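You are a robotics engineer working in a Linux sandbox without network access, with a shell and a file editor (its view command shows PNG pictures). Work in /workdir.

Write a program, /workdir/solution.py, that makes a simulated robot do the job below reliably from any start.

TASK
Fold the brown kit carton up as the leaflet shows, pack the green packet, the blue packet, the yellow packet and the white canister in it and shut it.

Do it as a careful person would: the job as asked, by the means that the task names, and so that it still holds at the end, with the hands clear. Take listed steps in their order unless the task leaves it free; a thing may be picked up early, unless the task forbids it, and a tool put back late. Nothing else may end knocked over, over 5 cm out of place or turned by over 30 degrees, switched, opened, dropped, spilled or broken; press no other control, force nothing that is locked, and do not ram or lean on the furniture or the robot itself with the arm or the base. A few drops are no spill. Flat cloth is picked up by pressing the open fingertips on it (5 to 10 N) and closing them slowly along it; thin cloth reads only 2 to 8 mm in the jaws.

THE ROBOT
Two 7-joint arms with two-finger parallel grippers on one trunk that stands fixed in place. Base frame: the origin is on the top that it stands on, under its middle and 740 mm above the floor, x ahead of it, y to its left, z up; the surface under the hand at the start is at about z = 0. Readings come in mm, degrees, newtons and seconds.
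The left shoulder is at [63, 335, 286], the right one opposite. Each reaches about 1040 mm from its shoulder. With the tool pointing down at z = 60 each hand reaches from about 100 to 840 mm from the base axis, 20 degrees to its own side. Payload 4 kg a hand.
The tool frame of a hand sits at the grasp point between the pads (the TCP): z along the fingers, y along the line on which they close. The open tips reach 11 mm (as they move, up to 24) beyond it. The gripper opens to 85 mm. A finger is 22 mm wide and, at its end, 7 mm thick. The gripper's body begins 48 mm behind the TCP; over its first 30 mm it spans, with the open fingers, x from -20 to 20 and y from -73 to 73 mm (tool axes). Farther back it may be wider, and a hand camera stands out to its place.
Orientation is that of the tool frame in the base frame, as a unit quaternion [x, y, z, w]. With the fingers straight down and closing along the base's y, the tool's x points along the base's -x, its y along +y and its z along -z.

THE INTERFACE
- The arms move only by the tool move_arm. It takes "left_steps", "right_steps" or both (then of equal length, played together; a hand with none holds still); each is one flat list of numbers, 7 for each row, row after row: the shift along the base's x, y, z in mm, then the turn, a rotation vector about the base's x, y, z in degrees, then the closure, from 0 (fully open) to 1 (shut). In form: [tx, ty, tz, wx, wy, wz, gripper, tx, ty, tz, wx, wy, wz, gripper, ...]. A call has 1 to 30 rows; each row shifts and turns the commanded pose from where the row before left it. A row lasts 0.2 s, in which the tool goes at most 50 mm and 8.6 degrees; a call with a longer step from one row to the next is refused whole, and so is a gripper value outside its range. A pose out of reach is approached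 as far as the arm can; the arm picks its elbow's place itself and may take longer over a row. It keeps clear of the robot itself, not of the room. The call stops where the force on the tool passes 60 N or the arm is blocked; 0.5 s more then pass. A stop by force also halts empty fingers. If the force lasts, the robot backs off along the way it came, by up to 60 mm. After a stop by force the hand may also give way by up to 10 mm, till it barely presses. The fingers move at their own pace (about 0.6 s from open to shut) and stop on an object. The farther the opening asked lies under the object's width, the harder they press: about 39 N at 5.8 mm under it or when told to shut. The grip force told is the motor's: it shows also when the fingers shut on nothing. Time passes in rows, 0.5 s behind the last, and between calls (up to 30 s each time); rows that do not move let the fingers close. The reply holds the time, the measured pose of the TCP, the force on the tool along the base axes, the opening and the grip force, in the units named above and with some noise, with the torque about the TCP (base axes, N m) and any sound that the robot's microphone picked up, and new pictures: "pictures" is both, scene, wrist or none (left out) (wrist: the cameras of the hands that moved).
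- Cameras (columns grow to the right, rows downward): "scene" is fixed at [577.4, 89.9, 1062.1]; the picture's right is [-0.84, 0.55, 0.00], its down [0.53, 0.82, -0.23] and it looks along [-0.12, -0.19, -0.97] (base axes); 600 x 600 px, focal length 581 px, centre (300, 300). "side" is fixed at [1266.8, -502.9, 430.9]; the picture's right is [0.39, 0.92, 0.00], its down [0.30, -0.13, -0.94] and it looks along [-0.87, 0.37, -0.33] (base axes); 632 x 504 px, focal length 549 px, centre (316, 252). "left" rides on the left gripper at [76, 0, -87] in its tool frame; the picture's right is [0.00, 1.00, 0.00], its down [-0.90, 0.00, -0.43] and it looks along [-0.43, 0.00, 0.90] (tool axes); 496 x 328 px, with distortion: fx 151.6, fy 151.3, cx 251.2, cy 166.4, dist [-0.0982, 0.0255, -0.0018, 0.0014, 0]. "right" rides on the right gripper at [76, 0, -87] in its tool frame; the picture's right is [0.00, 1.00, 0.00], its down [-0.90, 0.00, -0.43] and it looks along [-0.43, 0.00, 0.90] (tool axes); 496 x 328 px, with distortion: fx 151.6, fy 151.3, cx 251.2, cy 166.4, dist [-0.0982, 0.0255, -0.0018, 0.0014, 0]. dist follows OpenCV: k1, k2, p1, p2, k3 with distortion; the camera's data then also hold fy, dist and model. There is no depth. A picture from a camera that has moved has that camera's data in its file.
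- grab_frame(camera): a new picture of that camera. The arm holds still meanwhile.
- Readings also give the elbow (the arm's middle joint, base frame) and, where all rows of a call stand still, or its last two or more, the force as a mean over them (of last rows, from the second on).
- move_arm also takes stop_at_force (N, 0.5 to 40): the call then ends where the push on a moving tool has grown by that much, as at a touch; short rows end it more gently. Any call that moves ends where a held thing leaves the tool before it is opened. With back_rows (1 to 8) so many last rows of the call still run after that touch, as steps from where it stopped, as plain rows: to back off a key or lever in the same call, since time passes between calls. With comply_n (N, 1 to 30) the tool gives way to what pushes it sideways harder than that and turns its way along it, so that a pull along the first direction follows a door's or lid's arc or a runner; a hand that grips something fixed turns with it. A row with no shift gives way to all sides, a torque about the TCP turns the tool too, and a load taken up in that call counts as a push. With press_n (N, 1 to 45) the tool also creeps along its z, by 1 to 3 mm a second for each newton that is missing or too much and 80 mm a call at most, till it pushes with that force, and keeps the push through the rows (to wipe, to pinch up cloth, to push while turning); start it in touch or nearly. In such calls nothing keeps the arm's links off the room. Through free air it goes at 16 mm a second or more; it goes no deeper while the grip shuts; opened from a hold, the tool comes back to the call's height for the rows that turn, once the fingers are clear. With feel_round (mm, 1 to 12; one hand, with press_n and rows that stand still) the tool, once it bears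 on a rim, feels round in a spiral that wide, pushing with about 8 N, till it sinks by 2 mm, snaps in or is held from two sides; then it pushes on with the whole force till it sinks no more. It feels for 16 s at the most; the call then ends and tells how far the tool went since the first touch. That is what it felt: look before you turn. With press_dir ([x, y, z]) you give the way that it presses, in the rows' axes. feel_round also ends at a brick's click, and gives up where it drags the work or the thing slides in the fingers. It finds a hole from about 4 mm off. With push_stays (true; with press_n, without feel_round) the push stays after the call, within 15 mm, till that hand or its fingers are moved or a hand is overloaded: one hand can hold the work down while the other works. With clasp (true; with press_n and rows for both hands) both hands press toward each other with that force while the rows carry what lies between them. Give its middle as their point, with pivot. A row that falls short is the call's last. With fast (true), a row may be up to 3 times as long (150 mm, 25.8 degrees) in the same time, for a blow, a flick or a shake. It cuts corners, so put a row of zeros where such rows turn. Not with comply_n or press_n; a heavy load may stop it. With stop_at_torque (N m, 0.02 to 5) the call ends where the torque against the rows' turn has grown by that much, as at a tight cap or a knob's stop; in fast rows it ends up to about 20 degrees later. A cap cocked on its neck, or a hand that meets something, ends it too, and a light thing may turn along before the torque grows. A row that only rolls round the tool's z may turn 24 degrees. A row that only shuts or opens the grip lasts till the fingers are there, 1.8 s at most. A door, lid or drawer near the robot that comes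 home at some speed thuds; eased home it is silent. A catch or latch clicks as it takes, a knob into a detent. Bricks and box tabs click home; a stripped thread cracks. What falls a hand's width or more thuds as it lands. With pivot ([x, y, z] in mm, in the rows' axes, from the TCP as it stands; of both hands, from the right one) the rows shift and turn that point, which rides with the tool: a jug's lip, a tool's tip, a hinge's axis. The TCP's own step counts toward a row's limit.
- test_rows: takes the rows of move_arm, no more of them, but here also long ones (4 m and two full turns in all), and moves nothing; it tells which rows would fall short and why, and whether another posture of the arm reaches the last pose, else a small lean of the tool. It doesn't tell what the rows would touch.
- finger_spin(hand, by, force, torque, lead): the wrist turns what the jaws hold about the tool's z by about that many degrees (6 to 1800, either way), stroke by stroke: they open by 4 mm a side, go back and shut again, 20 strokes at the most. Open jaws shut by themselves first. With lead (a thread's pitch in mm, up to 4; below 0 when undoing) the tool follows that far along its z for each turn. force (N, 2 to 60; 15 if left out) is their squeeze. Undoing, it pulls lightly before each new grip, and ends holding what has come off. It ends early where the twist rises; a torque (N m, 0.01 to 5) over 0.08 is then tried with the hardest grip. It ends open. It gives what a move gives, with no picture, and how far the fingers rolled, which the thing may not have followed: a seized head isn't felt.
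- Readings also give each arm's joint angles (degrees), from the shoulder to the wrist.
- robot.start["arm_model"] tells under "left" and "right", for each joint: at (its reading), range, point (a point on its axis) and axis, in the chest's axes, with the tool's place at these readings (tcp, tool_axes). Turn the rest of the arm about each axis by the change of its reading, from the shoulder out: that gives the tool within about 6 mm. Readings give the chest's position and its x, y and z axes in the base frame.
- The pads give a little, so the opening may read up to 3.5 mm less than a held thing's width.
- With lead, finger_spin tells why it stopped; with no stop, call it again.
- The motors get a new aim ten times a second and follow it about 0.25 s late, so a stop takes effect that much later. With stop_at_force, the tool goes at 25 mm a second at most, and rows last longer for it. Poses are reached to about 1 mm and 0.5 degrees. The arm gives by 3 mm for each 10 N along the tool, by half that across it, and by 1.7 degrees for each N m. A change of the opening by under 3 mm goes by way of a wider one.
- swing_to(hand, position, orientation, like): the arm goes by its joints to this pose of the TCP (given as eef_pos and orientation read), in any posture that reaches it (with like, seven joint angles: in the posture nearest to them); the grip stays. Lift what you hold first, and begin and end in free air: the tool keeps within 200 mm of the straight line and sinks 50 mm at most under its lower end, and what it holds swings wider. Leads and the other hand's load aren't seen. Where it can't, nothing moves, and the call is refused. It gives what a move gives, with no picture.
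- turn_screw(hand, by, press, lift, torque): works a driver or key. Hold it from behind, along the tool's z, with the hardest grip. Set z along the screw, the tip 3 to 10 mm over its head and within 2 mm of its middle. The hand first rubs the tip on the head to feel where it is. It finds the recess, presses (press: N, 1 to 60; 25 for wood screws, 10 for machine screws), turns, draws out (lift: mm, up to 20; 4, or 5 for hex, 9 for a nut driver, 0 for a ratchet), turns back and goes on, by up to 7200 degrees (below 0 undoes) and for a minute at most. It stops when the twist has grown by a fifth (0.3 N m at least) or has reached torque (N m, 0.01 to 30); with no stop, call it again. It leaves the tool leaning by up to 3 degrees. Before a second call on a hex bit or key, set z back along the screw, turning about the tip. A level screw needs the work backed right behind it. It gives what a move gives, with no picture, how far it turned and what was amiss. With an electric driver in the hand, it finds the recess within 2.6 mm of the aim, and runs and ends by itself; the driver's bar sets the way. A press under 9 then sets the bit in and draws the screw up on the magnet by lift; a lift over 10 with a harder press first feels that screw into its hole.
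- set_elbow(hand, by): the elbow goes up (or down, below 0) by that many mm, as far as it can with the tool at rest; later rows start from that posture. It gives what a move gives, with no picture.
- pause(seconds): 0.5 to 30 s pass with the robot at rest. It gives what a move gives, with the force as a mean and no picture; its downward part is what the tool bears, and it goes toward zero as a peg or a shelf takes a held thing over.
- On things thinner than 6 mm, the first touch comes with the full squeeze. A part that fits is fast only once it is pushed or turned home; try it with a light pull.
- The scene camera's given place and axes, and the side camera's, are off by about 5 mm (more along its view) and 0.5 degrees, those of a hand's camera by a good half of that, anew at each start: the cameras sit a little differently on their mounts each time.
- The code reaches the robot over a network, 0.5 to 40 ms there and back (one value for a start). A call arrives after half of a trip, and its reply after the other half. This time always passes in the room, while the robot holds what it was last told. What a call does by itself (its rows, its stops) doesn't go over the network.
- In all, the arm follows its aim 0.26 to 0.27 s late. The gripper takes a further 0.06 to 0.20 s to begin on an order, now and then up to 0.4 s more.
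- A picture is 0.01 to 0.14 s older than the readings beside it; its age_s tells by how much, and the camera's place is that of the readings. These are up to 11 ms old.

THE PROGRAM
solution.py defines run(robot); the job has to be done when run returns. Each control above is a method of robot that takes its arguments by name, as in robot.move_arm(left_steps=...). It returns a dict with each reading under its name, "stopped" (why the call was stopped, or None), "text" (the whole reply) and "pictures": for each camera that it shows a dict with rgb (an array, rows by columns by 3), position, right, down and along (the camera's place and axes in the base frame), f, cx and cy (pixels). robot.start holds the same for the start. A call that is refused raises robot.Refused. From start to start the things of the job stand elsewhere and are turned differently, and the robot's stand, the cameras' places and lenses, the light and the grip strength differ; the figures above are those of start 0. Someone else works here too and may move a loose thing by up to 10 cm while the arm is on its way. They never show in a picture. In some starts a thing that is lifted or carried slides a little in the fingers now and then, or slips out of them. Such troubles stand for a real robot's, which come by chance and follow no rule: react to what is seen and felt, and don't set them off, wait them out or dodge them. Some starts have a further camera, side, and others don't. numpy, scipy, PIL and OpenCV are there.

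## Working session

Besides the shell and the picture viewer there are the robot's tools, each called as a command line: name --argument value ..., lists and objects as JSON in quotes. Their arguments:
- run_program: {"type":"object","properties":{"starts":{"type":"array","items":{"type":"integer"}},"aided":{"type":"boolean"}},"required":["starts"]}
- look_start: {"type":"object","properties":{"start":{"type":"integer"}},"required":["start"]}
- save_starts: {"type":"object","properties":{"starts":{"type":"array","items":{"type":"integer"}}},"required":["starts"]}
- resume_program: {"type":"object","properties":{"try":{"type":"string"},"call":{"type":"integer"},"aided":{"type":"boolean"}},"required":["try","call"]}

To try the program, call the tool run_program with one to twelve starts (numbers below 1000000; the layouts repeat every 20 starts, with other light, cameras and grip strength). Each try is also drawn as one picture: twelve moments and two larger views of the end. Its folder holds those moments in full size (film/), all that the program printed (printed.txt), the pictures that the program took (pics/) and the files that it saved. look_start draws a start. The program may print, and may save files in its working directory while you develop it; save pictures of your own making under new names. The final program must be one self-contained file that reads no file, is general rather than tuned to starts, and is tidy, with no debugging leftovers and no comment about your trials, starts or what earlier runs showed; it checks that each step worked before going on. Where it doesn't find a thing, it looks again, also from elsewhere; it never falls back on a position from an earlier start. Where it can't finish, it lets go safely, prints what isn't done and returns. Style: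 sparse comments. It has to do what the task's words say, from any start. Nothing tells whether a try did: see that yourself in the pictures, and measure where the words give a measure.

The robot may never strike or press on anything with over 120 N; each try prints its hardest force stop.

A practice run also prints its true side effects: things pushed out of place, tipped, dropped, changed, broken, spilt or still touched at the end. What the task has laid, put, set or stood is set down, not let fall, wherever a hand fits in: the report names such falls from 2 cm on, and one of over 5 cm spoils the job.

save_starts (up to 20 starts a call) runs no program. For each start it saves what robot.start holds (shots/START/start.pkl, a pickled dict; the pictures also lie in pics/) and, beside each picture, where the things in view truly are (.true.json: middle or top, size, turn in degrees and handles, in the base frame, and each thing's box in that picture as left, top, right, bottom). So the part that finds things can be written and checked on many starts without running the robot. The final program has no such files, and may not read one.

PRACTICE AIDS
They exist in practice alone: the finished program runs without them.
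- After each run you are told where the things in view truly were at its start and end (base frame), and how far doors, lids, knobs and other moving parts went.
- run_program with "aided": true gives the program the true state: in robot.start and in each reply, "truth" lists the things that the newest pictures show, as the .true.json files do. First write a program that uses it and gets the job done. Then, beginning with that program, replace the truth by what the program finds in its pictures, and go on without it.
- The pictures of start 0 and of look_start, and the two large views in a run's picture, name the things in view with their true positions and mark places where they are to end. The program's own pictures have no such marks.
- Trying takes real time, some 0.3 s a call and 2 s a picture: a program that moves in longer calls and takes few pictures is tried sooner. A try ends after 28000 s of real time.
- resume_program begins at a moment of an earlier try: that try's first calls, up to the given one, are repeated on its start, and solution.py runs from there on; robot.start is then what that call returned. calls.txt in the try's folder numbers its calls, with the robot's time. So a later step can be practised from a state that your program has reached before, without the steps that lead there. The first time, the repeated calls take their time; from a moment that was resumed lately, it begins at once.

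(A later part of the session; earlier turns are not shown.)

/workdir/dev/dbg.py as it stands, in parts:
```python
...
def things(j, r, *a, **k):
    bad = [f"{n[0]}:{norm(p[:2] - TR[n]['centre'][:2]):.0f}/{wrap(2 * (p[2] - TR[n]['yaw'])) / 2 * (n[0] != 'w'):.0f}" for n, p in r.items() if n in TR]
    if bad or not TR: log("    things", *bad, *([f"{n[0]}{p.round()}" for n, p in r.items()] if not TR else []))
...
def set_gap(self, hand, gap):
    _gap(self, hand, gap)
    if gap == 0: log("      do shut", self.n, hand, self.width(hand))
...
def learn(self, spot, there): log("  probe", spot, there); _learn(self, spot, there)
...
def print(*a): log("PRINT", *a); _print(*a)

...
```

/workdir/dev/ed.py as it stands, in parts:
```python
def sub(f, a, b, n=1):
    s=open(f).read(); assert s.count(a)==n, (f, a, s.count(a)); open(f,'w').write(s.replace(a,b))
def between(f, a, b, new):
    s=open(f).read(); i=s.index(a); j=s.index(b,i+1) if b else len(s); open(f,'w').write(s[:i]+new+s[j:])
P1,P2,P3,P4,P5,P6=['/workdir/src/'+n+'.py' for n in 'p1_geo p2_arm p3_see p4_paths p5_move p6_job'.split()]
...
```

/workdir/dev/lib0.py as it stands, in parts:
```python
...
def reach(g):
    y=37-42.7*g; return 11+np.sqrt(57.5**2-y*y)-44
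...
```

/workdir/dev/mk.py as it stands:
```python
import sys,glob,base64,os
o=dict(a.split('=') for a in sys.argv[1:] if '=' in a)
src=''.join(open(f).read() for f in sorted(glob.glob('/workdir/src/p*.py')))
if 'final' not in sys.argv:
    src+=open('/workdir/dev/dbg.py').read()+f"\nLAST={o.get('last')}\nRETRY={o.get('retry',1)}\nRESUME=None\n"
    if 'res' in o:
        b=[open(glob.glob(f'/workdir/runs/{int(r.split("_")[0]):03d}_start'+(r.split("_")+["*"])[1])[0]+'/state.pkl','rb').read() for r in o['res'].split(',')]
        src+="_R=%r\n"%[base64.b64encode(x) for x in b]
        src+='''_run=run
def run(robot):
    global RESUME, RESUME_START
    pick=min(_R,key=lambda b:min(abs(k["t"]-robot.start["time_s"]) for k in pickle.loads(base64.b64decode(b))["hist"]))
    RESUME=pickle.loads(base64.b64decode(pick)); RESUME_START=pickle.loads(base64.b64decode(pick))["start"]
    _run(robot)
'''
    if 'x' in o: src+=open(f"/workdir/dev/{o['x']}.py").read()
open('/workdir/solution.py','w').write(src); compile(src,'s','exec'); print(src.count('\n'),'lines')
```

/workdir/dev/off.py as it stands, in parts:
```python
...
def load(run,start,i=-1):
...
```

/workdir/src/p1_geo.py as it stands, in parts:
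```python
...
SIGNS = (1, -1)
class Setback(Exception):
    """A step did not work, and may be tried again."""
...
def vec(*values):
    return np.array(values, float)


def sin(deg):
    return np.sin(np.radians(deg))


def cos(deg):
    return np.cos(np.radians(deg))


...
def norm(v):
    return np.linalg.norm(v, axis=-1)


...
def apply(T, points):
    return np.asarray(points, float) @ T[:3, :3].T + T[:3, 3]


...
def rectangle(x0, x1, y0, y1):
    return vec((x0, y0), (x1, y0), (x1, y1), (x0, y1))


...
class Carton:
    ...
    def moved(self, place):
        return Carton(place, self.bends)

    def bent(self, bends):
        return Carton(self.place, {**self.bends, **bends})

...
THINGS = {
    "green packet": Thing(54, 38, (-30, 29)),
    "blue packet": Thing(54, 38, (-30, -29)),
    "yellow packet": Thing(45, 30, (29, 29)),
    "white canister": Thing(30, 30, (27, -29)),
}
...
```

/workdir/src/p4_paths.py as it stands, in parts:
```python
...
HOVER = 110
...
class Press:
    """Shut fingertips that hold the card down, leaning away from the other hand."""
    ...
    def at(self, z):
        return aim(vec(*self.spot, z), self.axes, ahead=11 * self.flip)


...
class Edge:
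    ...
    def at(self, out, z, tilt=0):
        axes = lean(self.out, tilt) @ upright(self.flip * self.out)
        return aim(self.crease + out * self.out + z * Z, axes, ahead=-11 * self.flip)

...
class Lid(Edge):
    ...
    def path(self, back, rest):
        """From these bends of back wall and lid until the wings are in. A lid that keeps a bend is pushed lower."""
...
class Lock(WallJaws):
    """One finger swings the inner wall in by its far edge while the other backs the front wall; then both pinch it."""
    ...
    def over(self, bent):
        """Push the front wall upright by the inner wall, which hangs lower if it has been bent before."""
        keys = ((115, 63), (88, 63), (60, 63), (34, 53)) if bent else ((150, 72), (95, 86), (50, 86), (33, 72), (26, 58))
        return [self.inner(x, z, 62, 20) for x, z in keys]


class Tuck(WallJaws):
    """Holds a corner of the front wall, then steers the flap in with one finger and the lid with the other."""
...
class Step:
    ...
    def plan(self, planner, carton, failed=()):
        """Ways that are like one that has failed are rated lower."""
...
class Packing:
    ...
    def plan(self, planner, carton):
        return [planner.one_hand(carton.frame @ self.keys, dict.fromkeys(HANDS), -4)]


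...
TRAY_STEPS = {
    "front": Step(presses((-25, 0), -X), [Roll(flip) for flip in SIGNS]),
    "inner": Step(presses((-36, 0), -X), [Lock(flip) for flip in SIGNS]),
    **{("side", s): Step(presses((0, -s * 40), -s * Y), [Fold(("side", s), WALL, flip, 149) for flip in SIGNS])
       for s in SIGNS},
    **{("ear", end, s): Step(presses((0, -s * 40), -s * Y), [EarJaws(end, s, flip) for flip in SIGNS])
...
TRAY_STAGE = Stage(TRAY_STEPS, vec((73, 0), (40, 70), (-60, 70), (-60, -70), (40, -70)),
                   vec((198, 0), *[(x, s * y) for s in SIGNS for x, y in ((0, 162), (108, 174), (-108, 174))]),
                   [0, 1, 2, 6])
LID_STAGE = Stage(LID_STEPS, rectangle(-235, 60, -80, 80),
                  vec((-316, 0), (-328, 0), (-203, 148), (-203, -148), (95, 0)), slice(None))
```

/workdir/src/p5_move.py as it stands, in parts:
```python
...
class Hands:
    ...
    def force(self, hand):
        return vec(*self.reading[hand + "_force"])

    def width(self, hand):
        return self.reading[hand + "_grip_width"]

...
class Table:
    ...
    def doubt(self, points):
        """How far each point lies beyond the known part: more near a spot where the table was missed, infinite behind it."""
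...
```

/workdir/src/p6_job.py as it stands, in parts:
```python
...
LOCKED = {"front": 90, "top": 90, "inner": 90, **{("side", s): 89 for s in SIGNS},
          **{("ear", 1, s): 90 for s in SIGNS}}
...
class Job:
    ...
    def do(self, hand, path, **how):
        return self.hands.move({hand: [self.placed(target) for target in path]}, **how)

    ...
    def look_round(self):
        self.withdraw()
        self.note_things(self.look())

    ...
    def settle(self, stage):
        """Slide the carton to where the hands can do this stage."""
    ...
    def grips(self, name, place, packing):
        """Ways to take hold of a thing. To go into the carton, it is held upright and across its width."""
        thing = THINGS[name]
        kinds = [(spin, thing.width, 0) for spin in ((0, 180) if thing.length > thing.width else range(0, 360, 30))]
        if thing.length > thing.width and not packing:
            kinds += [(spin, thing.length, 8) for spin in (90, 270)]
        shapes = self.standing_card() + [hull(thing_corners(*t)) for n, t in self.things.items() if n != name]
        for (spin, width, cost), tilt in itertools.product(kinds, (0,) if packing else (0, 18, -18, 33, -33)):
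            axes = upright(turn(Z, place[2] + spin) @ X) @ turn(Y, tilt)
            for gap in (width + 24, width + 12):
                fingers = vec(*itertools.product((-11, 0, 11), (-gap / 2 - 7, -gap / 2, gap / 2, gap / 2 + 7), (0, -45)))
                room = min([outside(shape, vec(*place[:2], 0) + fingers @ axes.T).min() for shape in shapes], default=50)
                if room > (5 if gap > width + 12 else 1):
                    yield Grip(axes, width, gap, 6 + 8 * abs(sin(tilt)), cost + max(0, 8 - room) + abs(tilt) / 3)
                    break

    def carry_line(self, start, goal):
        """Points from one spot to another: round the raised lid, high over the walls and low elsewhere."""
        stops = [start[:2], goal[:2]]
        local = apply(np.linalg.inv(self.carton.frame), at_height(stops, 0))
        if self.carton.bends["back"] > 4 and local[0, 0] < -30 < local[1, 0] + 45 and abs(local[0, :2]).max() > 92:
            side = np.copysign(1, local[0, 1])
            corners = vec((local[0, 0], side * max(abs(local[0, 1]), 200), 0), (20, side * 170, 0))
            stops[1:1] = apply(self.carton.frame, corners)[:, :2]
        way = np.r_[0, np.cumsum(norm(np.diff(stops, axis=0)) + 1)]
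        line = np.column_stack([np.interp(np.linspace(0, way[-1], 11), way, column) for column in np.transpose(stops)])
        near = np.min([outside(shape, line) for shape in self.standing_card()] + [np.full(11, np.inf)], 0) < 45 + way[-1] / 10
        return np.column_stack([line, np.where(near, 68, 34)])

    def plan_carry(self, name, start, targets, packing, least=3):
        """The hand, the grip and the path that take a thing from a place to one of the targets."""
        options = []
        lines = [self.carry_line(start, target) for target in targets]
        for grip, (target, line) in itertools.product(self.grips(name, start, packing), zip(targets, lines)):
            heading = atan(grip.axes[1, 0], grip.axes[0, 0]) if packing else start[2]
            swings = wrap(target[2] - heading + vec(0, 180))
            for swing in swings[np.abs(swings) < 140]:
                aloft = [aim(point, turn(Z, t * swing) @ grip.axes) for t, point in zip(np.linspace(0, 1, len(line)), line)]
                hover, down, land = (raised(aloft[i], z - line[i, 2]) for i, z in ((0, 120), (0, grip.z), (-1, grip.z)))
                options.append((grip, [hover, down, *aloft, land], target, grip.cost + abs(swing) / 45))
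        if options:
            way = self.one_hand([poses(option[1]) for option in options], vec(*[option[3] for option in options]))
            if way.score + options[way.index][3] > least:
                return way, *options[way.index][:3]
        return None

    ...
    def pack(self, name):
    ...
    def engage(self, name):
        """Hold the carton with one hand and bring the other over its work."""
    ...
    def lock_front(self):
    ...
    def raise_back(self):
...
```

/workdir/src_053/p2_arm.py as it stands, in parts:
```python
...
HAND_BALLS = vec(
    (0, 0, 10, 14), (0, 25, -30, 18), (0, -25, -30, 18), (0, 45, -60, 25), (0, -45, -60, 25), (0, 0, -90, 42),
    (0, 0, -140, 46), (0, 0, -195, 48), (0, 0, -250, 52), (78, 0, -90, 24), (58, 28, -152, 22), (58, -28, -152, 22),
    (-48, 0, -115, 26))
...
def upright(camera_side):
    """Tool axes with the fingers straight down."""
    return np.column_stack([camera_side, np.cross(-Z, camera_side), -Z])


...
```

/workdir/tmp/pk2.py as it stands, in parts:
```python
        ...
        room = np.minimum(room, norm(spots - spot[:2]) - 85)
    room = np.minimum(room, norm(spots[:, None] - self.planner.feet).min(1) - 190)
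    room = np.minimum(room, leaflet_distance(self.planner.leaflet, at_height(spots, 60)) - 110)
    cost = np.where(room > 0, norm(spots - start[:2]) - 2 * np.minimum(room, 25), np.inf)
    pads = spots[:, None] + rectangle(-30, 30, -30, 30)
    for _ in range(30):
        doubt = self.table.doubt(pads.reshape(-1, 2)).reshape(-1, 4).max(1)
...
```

```bash
cd /workdir; awk '/^STEP 7/{f=1} /^STEP 9/{f=0} f' runs/058_start310/log.txt | grep -v "things\|  ! " | sed -E 's/q3 [-0-9>]+ q6 [-0-9]+ //' | cut -c1-150 | awk 'NR<24 || /look|PRINT|engage/ || /w6[0-9]/ || /w39|w4[0-9]/' | head -60; echo; awk '/^STEP 7/{f=1} /^STEP 8/{f=0} f' runs/058_start214/log.txt | grep -v "things\|  ! " | sed -E 's/q3 [-0-9>]+ q6 [-0-9]+ //' | cut -c1-150 | tail -6
```

```text
STEP 7 call 256 t=546 real=695 raising the front wall
  259 552s look a0.94 [ 507. -131.  176.] err [ 0.8 -2.1  0.2]
      do 260 r [-17.6  -6.9   6. ] F [ 6.  1. 30.] w0.1 q3 0>1 q6 63
      do shut 263 left 0.0
  267 566s look a0.94 [ 508. -132.  176.] err [0.2 0.3 0.3] e++=81/88
  engage right left Press F [-5. -2. 29.]
      do 268 l [196.2   0.5  39.5] F [-0. -0.  0.] w0.0 oF [ 6.  2. 30.]
      do 269 l [184.8   0.7  -0.3] F [ 7. -1.  4.] w0.0 oF [ 6.  1. 29.]
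      do 270 l [184.6   0.6  -0.2] F [ 9. -0.  4.] w0.0 oF [ 4.  2. 29.]
      do 271 l [184.5   0.7  -0.2] F [ 9. -1.  5.] w0.0 oF [ 3.  2. 28.]
      do 272 l [165.8  -0.   50.2] F [6. 1. 2.] w0.0 oF [ 2.  2. 28.]
      do 273 l [194.6   0.3  50.5] F [ 1. -0.  0.] w0.0 oF [ 1.  1. 28.]
  276 576s look a0.87 [ 510. -131.  176.] err [ 0.9 -0.5  0.1] e+-=91/89
      do 278 l [44.  -0.2 61.7] F [ 0. -2.  7.] w0.0 oF [-1.  0. 27.]
      do 280 l [125.   -1.  114.7] F [-0. -0. -1.] w0.0 oF [-1. -0. 26.]
  290 605s look a0.99 [ 509. -133.  176.] err [-0.9 -0.9  0.1] fr=39/39 to=48/45 e++=85/88
STEP 8 call 290 t=605 real=776 locking the front wall
  293 612s look a0.96 [ 508. -132.  176.] err [ 0.2 -2.1  0.2] in=-3/1
      do 294 r [-28.1  -5.    5.9] F [ 8.  6. 28.] w0.1 fr=39.4 to=45.3 in=1.3 [-1.  2.  1.]
  303 624s look a0.97 [ 509. -132.  176.] err [-0.3 -0.9  0.2]
  engage right left Press F [-6. -3. 28.]
      do 304 l [178.    1.9  63.2] F [ 0. -1.  0.] w62.0 oF [ 5.  5. 28.] fr=39.3 to=45.3 in=1.3 [-1.  1.  1.]
      do 307 l [55.3  1.1 50.5] F [ 3. -2.  5.] w65.0 oF [ 6.  4. 28.] fr=63.8 to=98.0 in=4.7 [-1.  1.  1.]
      do 310 l [45.   1.9 30.7] F [-8.  1. 10.] w43.1 oF [ 5.  4. 28.] fr=72.4 to=93.5 in=13.7 [-1.  1.  1.]
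PRINT Setback: the tabs did not click home
  429 850s look a0.98 [ 516. -127.  177.] err [-0.8 -0.9 -0.2] to=50/63 in=21/9
  432 860s look a0.96 [ 515. -126.  177.] err [-0.4 -2.  -0.2] fr=42/41 to=45/63 in=29/9
  442 872s look a0.95 [ 516. -126.  177.] err [ 0.7 -0.7 -0.1] in=35/9
  engage right left Press F [-8. -3. 30.]
      do 443 l [143.8   2.5  53.4] F [-0. -0.  1.] w62.7 oF [ 7.  3. 30.] fr=40.6 to=63.1 in=8.8 [-1.  1.  1.]
      do 446 l [63.4  0.5 43.6] F [1. 0. 2.] w62.7 oF [ 6.  3. 28.] fr=84.2 to=82.0 in=10.9 [-1.  1.  1.]
      do 449 l [52.   0.5 30.8] F [ 3. -3. 16.] w39.6 oF [ 5.  3. 28.] fr=90.8 to=77.9 in=41.3 [-1.  1.  1.]
  491 918s look a0.98 [ 518. -127.  177.] err [-0.5 -0.5 -0.3] fr=90/89 to=90/83 in=90/96 s+=89/89 e++=90/90 s-=89/89

      do 277 l [165.3  -0.   52.5] F [6. 0. 2.] w0.0 oF [-8.  3. 31.]
      do 278 l [194.2   0.   50.1] F [-1. -1.  1.] w0.0 oF [-9.  2. 31.]
  281 562s look a0.98 [497. -29.  45.] err [-0.7  0.4  0.3] to=0/6 e+-=81/88
      do 283 l [47.7 -0.9 62.5] F [2. 2. 8.] w0.0 oF [-7.  1. 31.]
      do 285 l [127.    0.2 115.7] F [-1.  0.  1.] w0.0 oF [-8.  1. 32.]
  293 590s look a0.98 [498. -29.  45.] err [ 0.1 -0.4  0.1] fr=51/50 to=18/30 in=13/1
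```

```bash
cd /workdir; cat dev/ed.py dev/x_lock.py; cp -r src tmp/src_058; python3 - <<'E'
import sys; sys.path.insert(0,'dev')
from ed import *
between(P4,'class Lock(WallJaws):','class Tuck(WallJaws):','''class Lock(WallJaws):
    """One finger swings the inner wall in while the other stands the front wall up; then both pinch them together."""

    def __init__(self, flip):
        super().__init__(flip)
        self.over = [self.inner(*key) for key in (
            (150, 68, 66, 35), (108, 70, 66, 35), (85, 74, 66, 35), (62, 74, 66, 35), (47, 70, 62, 35),
            (40, 66, 53, 35), (35.5, 60, 45.5, 30))]
        self.down = [self.inner(*key) for key in (
            (34.5, 52, 43.5, 22), (34, 44, 42.5, 17), (35, 35, 40.5, 12), (38, 25.5, 37, 8), (43, 17, 31.5, 4),
            (48, 12.5, 26, 0), (51, 11, 22, -2))]
        # Rocking the jaws lifts the tabs over the base, and then draws them down into their slots.
        self.rock = [self.at(x, z, 0, tilt) for x, z, tilt in (
            (65, 11.5, -2), (66, 12.5, 2), (67.5, 13.5, 6), (68.5, 14, 10), (68.5, 14, 5), (68.5, 13.5, 0), (68, 13, -2))]
        self.keys = [self.inner(150, HOVER + 20, 66, 35), *self.over[::3], self.down[2], self.down[-1], self.rock[3]]

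    def inner(self, x, z, gap, tilt):
        return self.at(x + gap / 2 * cos(tilt), z - gap / 2 * sin(tilt), gap, tilt)


''')
between(P6,'    def lock_front(self):','    def raise_back(self):','''    def lock_front(self):
        _, _, hand, tool = self.engage("inner")
        self.unsure = ["front", "top", "inner"]
        self.do(hand, tool.over[:1])
        try:
            self.do(hand, tool.over[1:], step=8)
            self.do(hand, tool.down, step=4)
            for _ in range(6):
                self.do(hand, [target for target in tool.rock for _ in range(2)])
                if self.hands.width(hand) < 11:
                    break
            else:
                raise Setback("the inner wall sticks")
            self.hands.set_gap(hand, 6)
            self.do(hand, [tool.at(68.5, z, 6) for z in (0, 0, 0, 9)], step=3)
        finally:
            self.hands.set_gap(hand, 40)
        self.do(hand, [tool.at(68, 70, 40)])
        for z in (44, 34, 28):
            if self.hands.heard.count("click") > 1 or z < 44 and self.hands.force(hand)[2] < 7:
                break
            self.do(hand, [tool.at(65, 62, 0)] * 4 + [tool.at(65, z, 0)], step=4, settle=4)
        if self.hands.heard.count("click") < 2:
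            raise Setback("the tabs did not click home")
        self.carton, self.unsure, self.set = self.carton.bent(LOCKED), [], LOCKED
        self.look_round()

''')
E
cat > tmp/lk4.py <<'E'
import sys; sys.path.insert(0,"/workdir/dev")
from off import *
def hb(T): return apply(T,HAND_BALLS[:,:3])
R=HAND_BALLS[:,3]; L=Lock(1)
for flip in (1,-1):
    H=Press((-36,0),-X,22,flip); print(flip,*['%.0f'%(norm(hb(H.at(0).T)[:,None]-hb(k.T))-R[:,None]-R).min() for k in L.over[-2:]+L.down+L.rock])
for run,st in [(58,s) for s in (202,204,205,214,300,301,303,306,307,310,317,318)]+[(55,s) for s in (208,209,211,212,213,215,216,219)]:
    try: j=load(run,st,8)
    except IndexError: j=load(run,st,-1)
    h,w=TRAY_STEPS['inner'].plan(j.planner,j.carton); print(f'{st}: {w.score:.0f} {h.hand[0]}{h.index}/{w.index}',end='  ')
E
OMP_NUM_THREADS=1 python3 tmp/lk4.py
```

```text
def sub(f, a, b, n=1):
    s=open(f).read(); assert s.count(a)==n, (f, a, s.count(a)); open(f,'w').write(s.replace(a,b))
def between(f, a, b, new):
    s=open(f).read(); i=s.index(a); j=s.index(b,i+1) if b else len(s); open(f,'w').write(s[:i]+new+s[j:])
P1,P2,P3,P4,P5,P6=['/workdir/src/'+n+'.py' for n in 'p1_geo p2_arm p3_see p4_paths p5_move p6_job'.split()]
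DBG='/workdir/dev/dbg.py'

_lock=Job.lock_front
_do=Job.do
def do1(self,hand,path,**k):
    if len(path)>1 and PEEK:
        for p in path: r=_do(self,hand,[p],**dict(k,settle=1))
        return r
    return _do(self,hand,path,**k)
_eng=Job.engage
def eng(self,n):
    PEEK.clear(); r=_eng(self,n); PEEK[:]=["scene side","front","top","inner"]; return r
Job.do=do1; Job.engage=eng
1 54 40 27 21 17 18 21 19 17 20 26 31 35 30 26 23
-1 18 5 -9 -16 -19 -15 -9 -7 -10 -7 -3 -2 0 -3 -3 -5
202: 25 r2/1  204: 22 l2/0  205: 8 r0/0  214: 17 r0/1  300: -99 l0/0  301: 28 r2/1  303: 26 l2/0  306: 6 r0/0  307: -99 l0/0  310: 28 r4/0  317: -28 l4/0  318: 23 r2/1  208: 27 r2/1  209: 7 l0/0  211: 25 r4/0  212: -99 l0/0  213: 24 r2/1  215: 7 r0/0  216: -99 l0/0  219: -99 l0/0  
```

```bash
cd /workdir; python3 - <<'E'
import sys; sys.path.insert(0,'dev')
from ed import *
sub(P4,'''            (150, 68, 66, 35), (108, 70, 66, 35), (85, 74, 66, 35), (62, 74, 66, 35), (47, 70, 62, 35),
''','''            (150, 68, 66, 20), (108, 70, 66, 25), (85, 74, 66, 30), (62, 74, 66, 35), (47, 70, 62, 35),
''')
sub(P4,'self.inner(150, HOVER + 20, 66, 35)','self.inner(150, HOVER + 20, 66, 20)')
E
OMP_NUM_THREADS=1 python3 tmp/lk4.py
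```

```text
1 54 40 27 21 17 18 21 19 17 20 26 31 35 30 26 23
-1 18 5 -9 -16 -19 -15 -9 -7 -10 -7 -3 -2 0 -3 -3 -5
202: 25 r2/1  204: 26 l2/0  205: 26 r0/1  214: 28 r2/1  300: 24 r4/1  301: 28 r2/1  303: 27 l2/0  306: 23 r0/0  307: 20 r0/0  310: 28 r4/0  317: 9 l4/0  318: 25 r2/1  208: 27 r2/1  209: 26 l0/0  211: 25 r4/0  212: 19 r0/0  213: 24 r2/1  215: 27 r4/1  216: 19 r0/0  219: 16 r0/0  
```

```bash
cd /workdir; python3 - <<'E'
import sys; sys.path.insert(0,'dev')
from ed import *
sub(P6,'To go into the carton, it is held upright and across its width.','To go into the carton, it is held across its width and nearly upright.')
sub(P6,'''        for (spin, width, cost), tilt in itertools.product(kinds, (0,) if packing else (0, 18, -18, 33, -33)):
''','''        tilts = (0, 15, -15) if packing else (0, 18, -18, 33, -33)
        for (spin, width, cost), tilt in itertools.product(kinds, tilts):
''')
sub(P6,'def carry_line(self, start, goal):','def carry_line(self, start, goal, berth):')
sub(P6,'''corners = vec((local[0, 0], side * max(abs(local[0, 1]), 200), 0), (20, side * 170, 0))''','''corners = vec((local[0, 0], side * max(abs(local[0, 1]), berth + 10), 0), (-35, side * berth, 0))''')
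sub(P6,'''        lines = [self.carry_line(start, target) for target in targets]
        for grip, (target, line) in itertools.product(self.grips(name, start, packing), zip(targets, lines)):
''','''        lines = [(target, self.carry_line(start, target, berth)) for target in targets for berth in (175, 135)[:1 + packing]]
        for grip, (target, line) in itertools.product(self.grips(name, start, packing), lines):
''')
sub(P6,'''        room = np.minimum(room, norm(spots[:, None] - self.planner.feet).min(1) - 190)
''','''        reach = norm(spots[:, None] - self.planner.feet)
        room = np.minimum(room, reach.min(1) - 190)
''')
sub(P6,'''        pads = spots[:, None] + rectangle(-30, 30, -30, 30)
''','''        cost += 2 * np.maximum(0, 270 - reach[:, 1:].min(1))
        pads = spots[:, None] + rectangle(-30, 30, -30, 30)
''')
E
cat > tmp/pk4.py <<'E'
import sys; sys.path.insert(0,'/workdir/dev')
from off import *
from multiprocessing import Pool
def edge(st):
    L=st%20
    if L in (3,4,9,17): e={3:487,4:510,9:552,17:500}[L]; return lambda p:p[0]<e
    if L in (10,11): return lambda p:p[0]<628
    e={1:630,6:610,7:630,13:600,15:600,16:600,19:600}.get(L,640); return lambda p:p[0]+p[1]<e
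def one(a):
    run,st=a; j=load(run,st,1); on=edge(st); out=[]; t0=time.time()
    def table_under(pts):
        while 0<j.table.doubt(pts).max()<np.inf:
            s=pts[j.table.doubt(pts).argmax(),:2]; j.table.learn(s,on(s))
        return j.table.doubt(pts).max()==0
    def carry(name,targets,packing):
        p=j.plan_carry(name,j.things[name][1],targets,packing,-3)
        if p is None: raise Setback('no plan '+name)
        out.append(f"{name[0]}{'P' if packing else 'a'}{p[0].hand[0]}{p[0].score+p[1].cost:.0f}t{np.degrees(np.arccos(-p[1].axes[2,2])):.0f}")
        j.things[name]=name,p[3]; return p[0].hand
    def slide(place): j.carton=j.carton.moved(place); out.append(str(place.round().astype(int)))
    j.table_under=table_under; j.carry=carry; j.slide=slide; j.look_round=j.withdraw=lambda *a:None; j.look=lambda *a:[]; j.note_things=lambda v,n=THINGS:dict(j.things)
    try:
        j.settle(TRAY_STAGE); j.carton=j.carton.bent(LOCKED); j.set=LOCKED
        j.carton=j.carton.bent({('ear',-1,s):88 for s in SIGNS}); j.settle(LID_STAGE)
        j.carton=j.carton.bent({'back':30,'flap':48,('wing',1):86,('wing',-1):86})
        for n in THINGS: j.pack(n)
    except (Setback,GiveUp) as e: out.append('FAIL '+repr(e))
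    print(st,*out,'%.0fs'%(time.time()-t0),flush=True)
L=[(58,s) for s in (202,204,205,214,300,301,303,306,307,310,317,318)]+[(55,s) for s in (208,209,211,212,213,215,216,219)]
if len(sys.argv)>1: L=[a for a in L if str(a[1]) in sys.argv]
with Pool(2) as P: P.map(one,L,1)
E
OMP_NUM_THREADS=1 timeout 570 python3 tmp/pk4.py
```

```text
204 yar26t33 war26t0 [410  60 329] [ 305 -220 -120] gPr15t15 bar23t33 bPr21t15 yPr10t15 wPl25t15 16s
202 gar27t0 bar26t0 [ 410 -100   58] [ 305 -220 -120] gPr24t15 bPr24t15 yar12t33 yPl10t0 wPr6t15 17s
214 gar27t0 bar26t0 [515 -20  46] [ 375 -140 -120] gPr26t0 bPr24t0 yPr23t0 wPr25t15 11s
205 bar26t0 war27t0 [480  20  35] bar26t0 yar25t0 [ 410 -140 -105] gPr25t0 bPr25t0 yPr23t0 wPr25t0 17s
300 gar26t0 [445 -60  29] bar27t0 [ 375 -180 -120] gPr24t0 bPr26t0 yPl2t15 wPr26t15 16s
301 gar26t0 bar26t0 [480 -60  59] [ 410 -140 -105] gPr25t0 bPr25t0 yPr24t0 wPr8t15 17s
306 gar27t0 [410 -20  19] [305 140 135] gPr22t0 bPr24t0 yPr23t15 wPr20t0 15s
307 [410  20   9] [305 140 135] gPr23t0 bPl24t0 yPr18t0 wPr24t0 14s
310 wal26t0 [ 515 -140  174] [515 -20  75] gPr23t0 bPr25t0 yPl24t15 wPl24t0 13s
317 [ 410 -260    3] gar27t33 bar26t18 wal26t0 [ 270 -300 -120] gPr4t15 bar21t0 bPr8t15 yPl20t0 wPl24t0 15s
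318 gar27t0 bar26t0 [ 445 -100   39] [ 375 -180 -120] gPr25t0 bPr26t0 yPr23t0 wPr26t15 13s
303 yar25t0 war23t18 [410 -60 331] [ 270 -300 -120] gPr17t15 bar15t0 bPr6t15 yPl2t15 war5t18 wPl21t0 79s
208 bar28t0 [375 -60  64] [ 340 -180 -120] gPr26t0 bPr22t0 yPr26t15 wPr25t15 13s
209 yar22t0 war26t0 [445  20 324] [ 340 -180 -120] gPr14t15 bPr25t15 yPr25t15 wPr25t15 14s
211 wal26t0 [ 480 -100  184] [515 -20  75] gPr18t15 bPr25t0 yPl21t15 wPl24t0 17s
212 gar27t0 [410 -20  14] [ 305 -220 -120] gPr26t15 bPr26t15 yPr23t15 wPr16t15 16s
215 gar25t0 bar26t0 [410 -60  24] gar27t0 bar26t0 [ 305 -220 -120] gPr25t15 bPr25t15 yar26t18 yPl19t15 wPr16t15 17s
213 gar26t0 bar23t0 [ 410 -100   48] [ 305 -260 -120] gPr25t15 bPr24t15 yPl13t15 war25t0 wPl21t15 21s
216 yar25t0 [410  20   9] gar24t0 [ 340 -180 -120] gPr26t0 bPr21t0 yPr15t0 wPr6t15 18s
219 gar27t0 [410  20   9] bar28t0 [ 340 -180 -120] gPr26t0 bPr22t0 yar25t18 yPr26t15 wPr24t15 21s
```

```bash
cd /workdir; python3 dev/mk.py last=9 x=x_lock
```

```text
2060 lines
```

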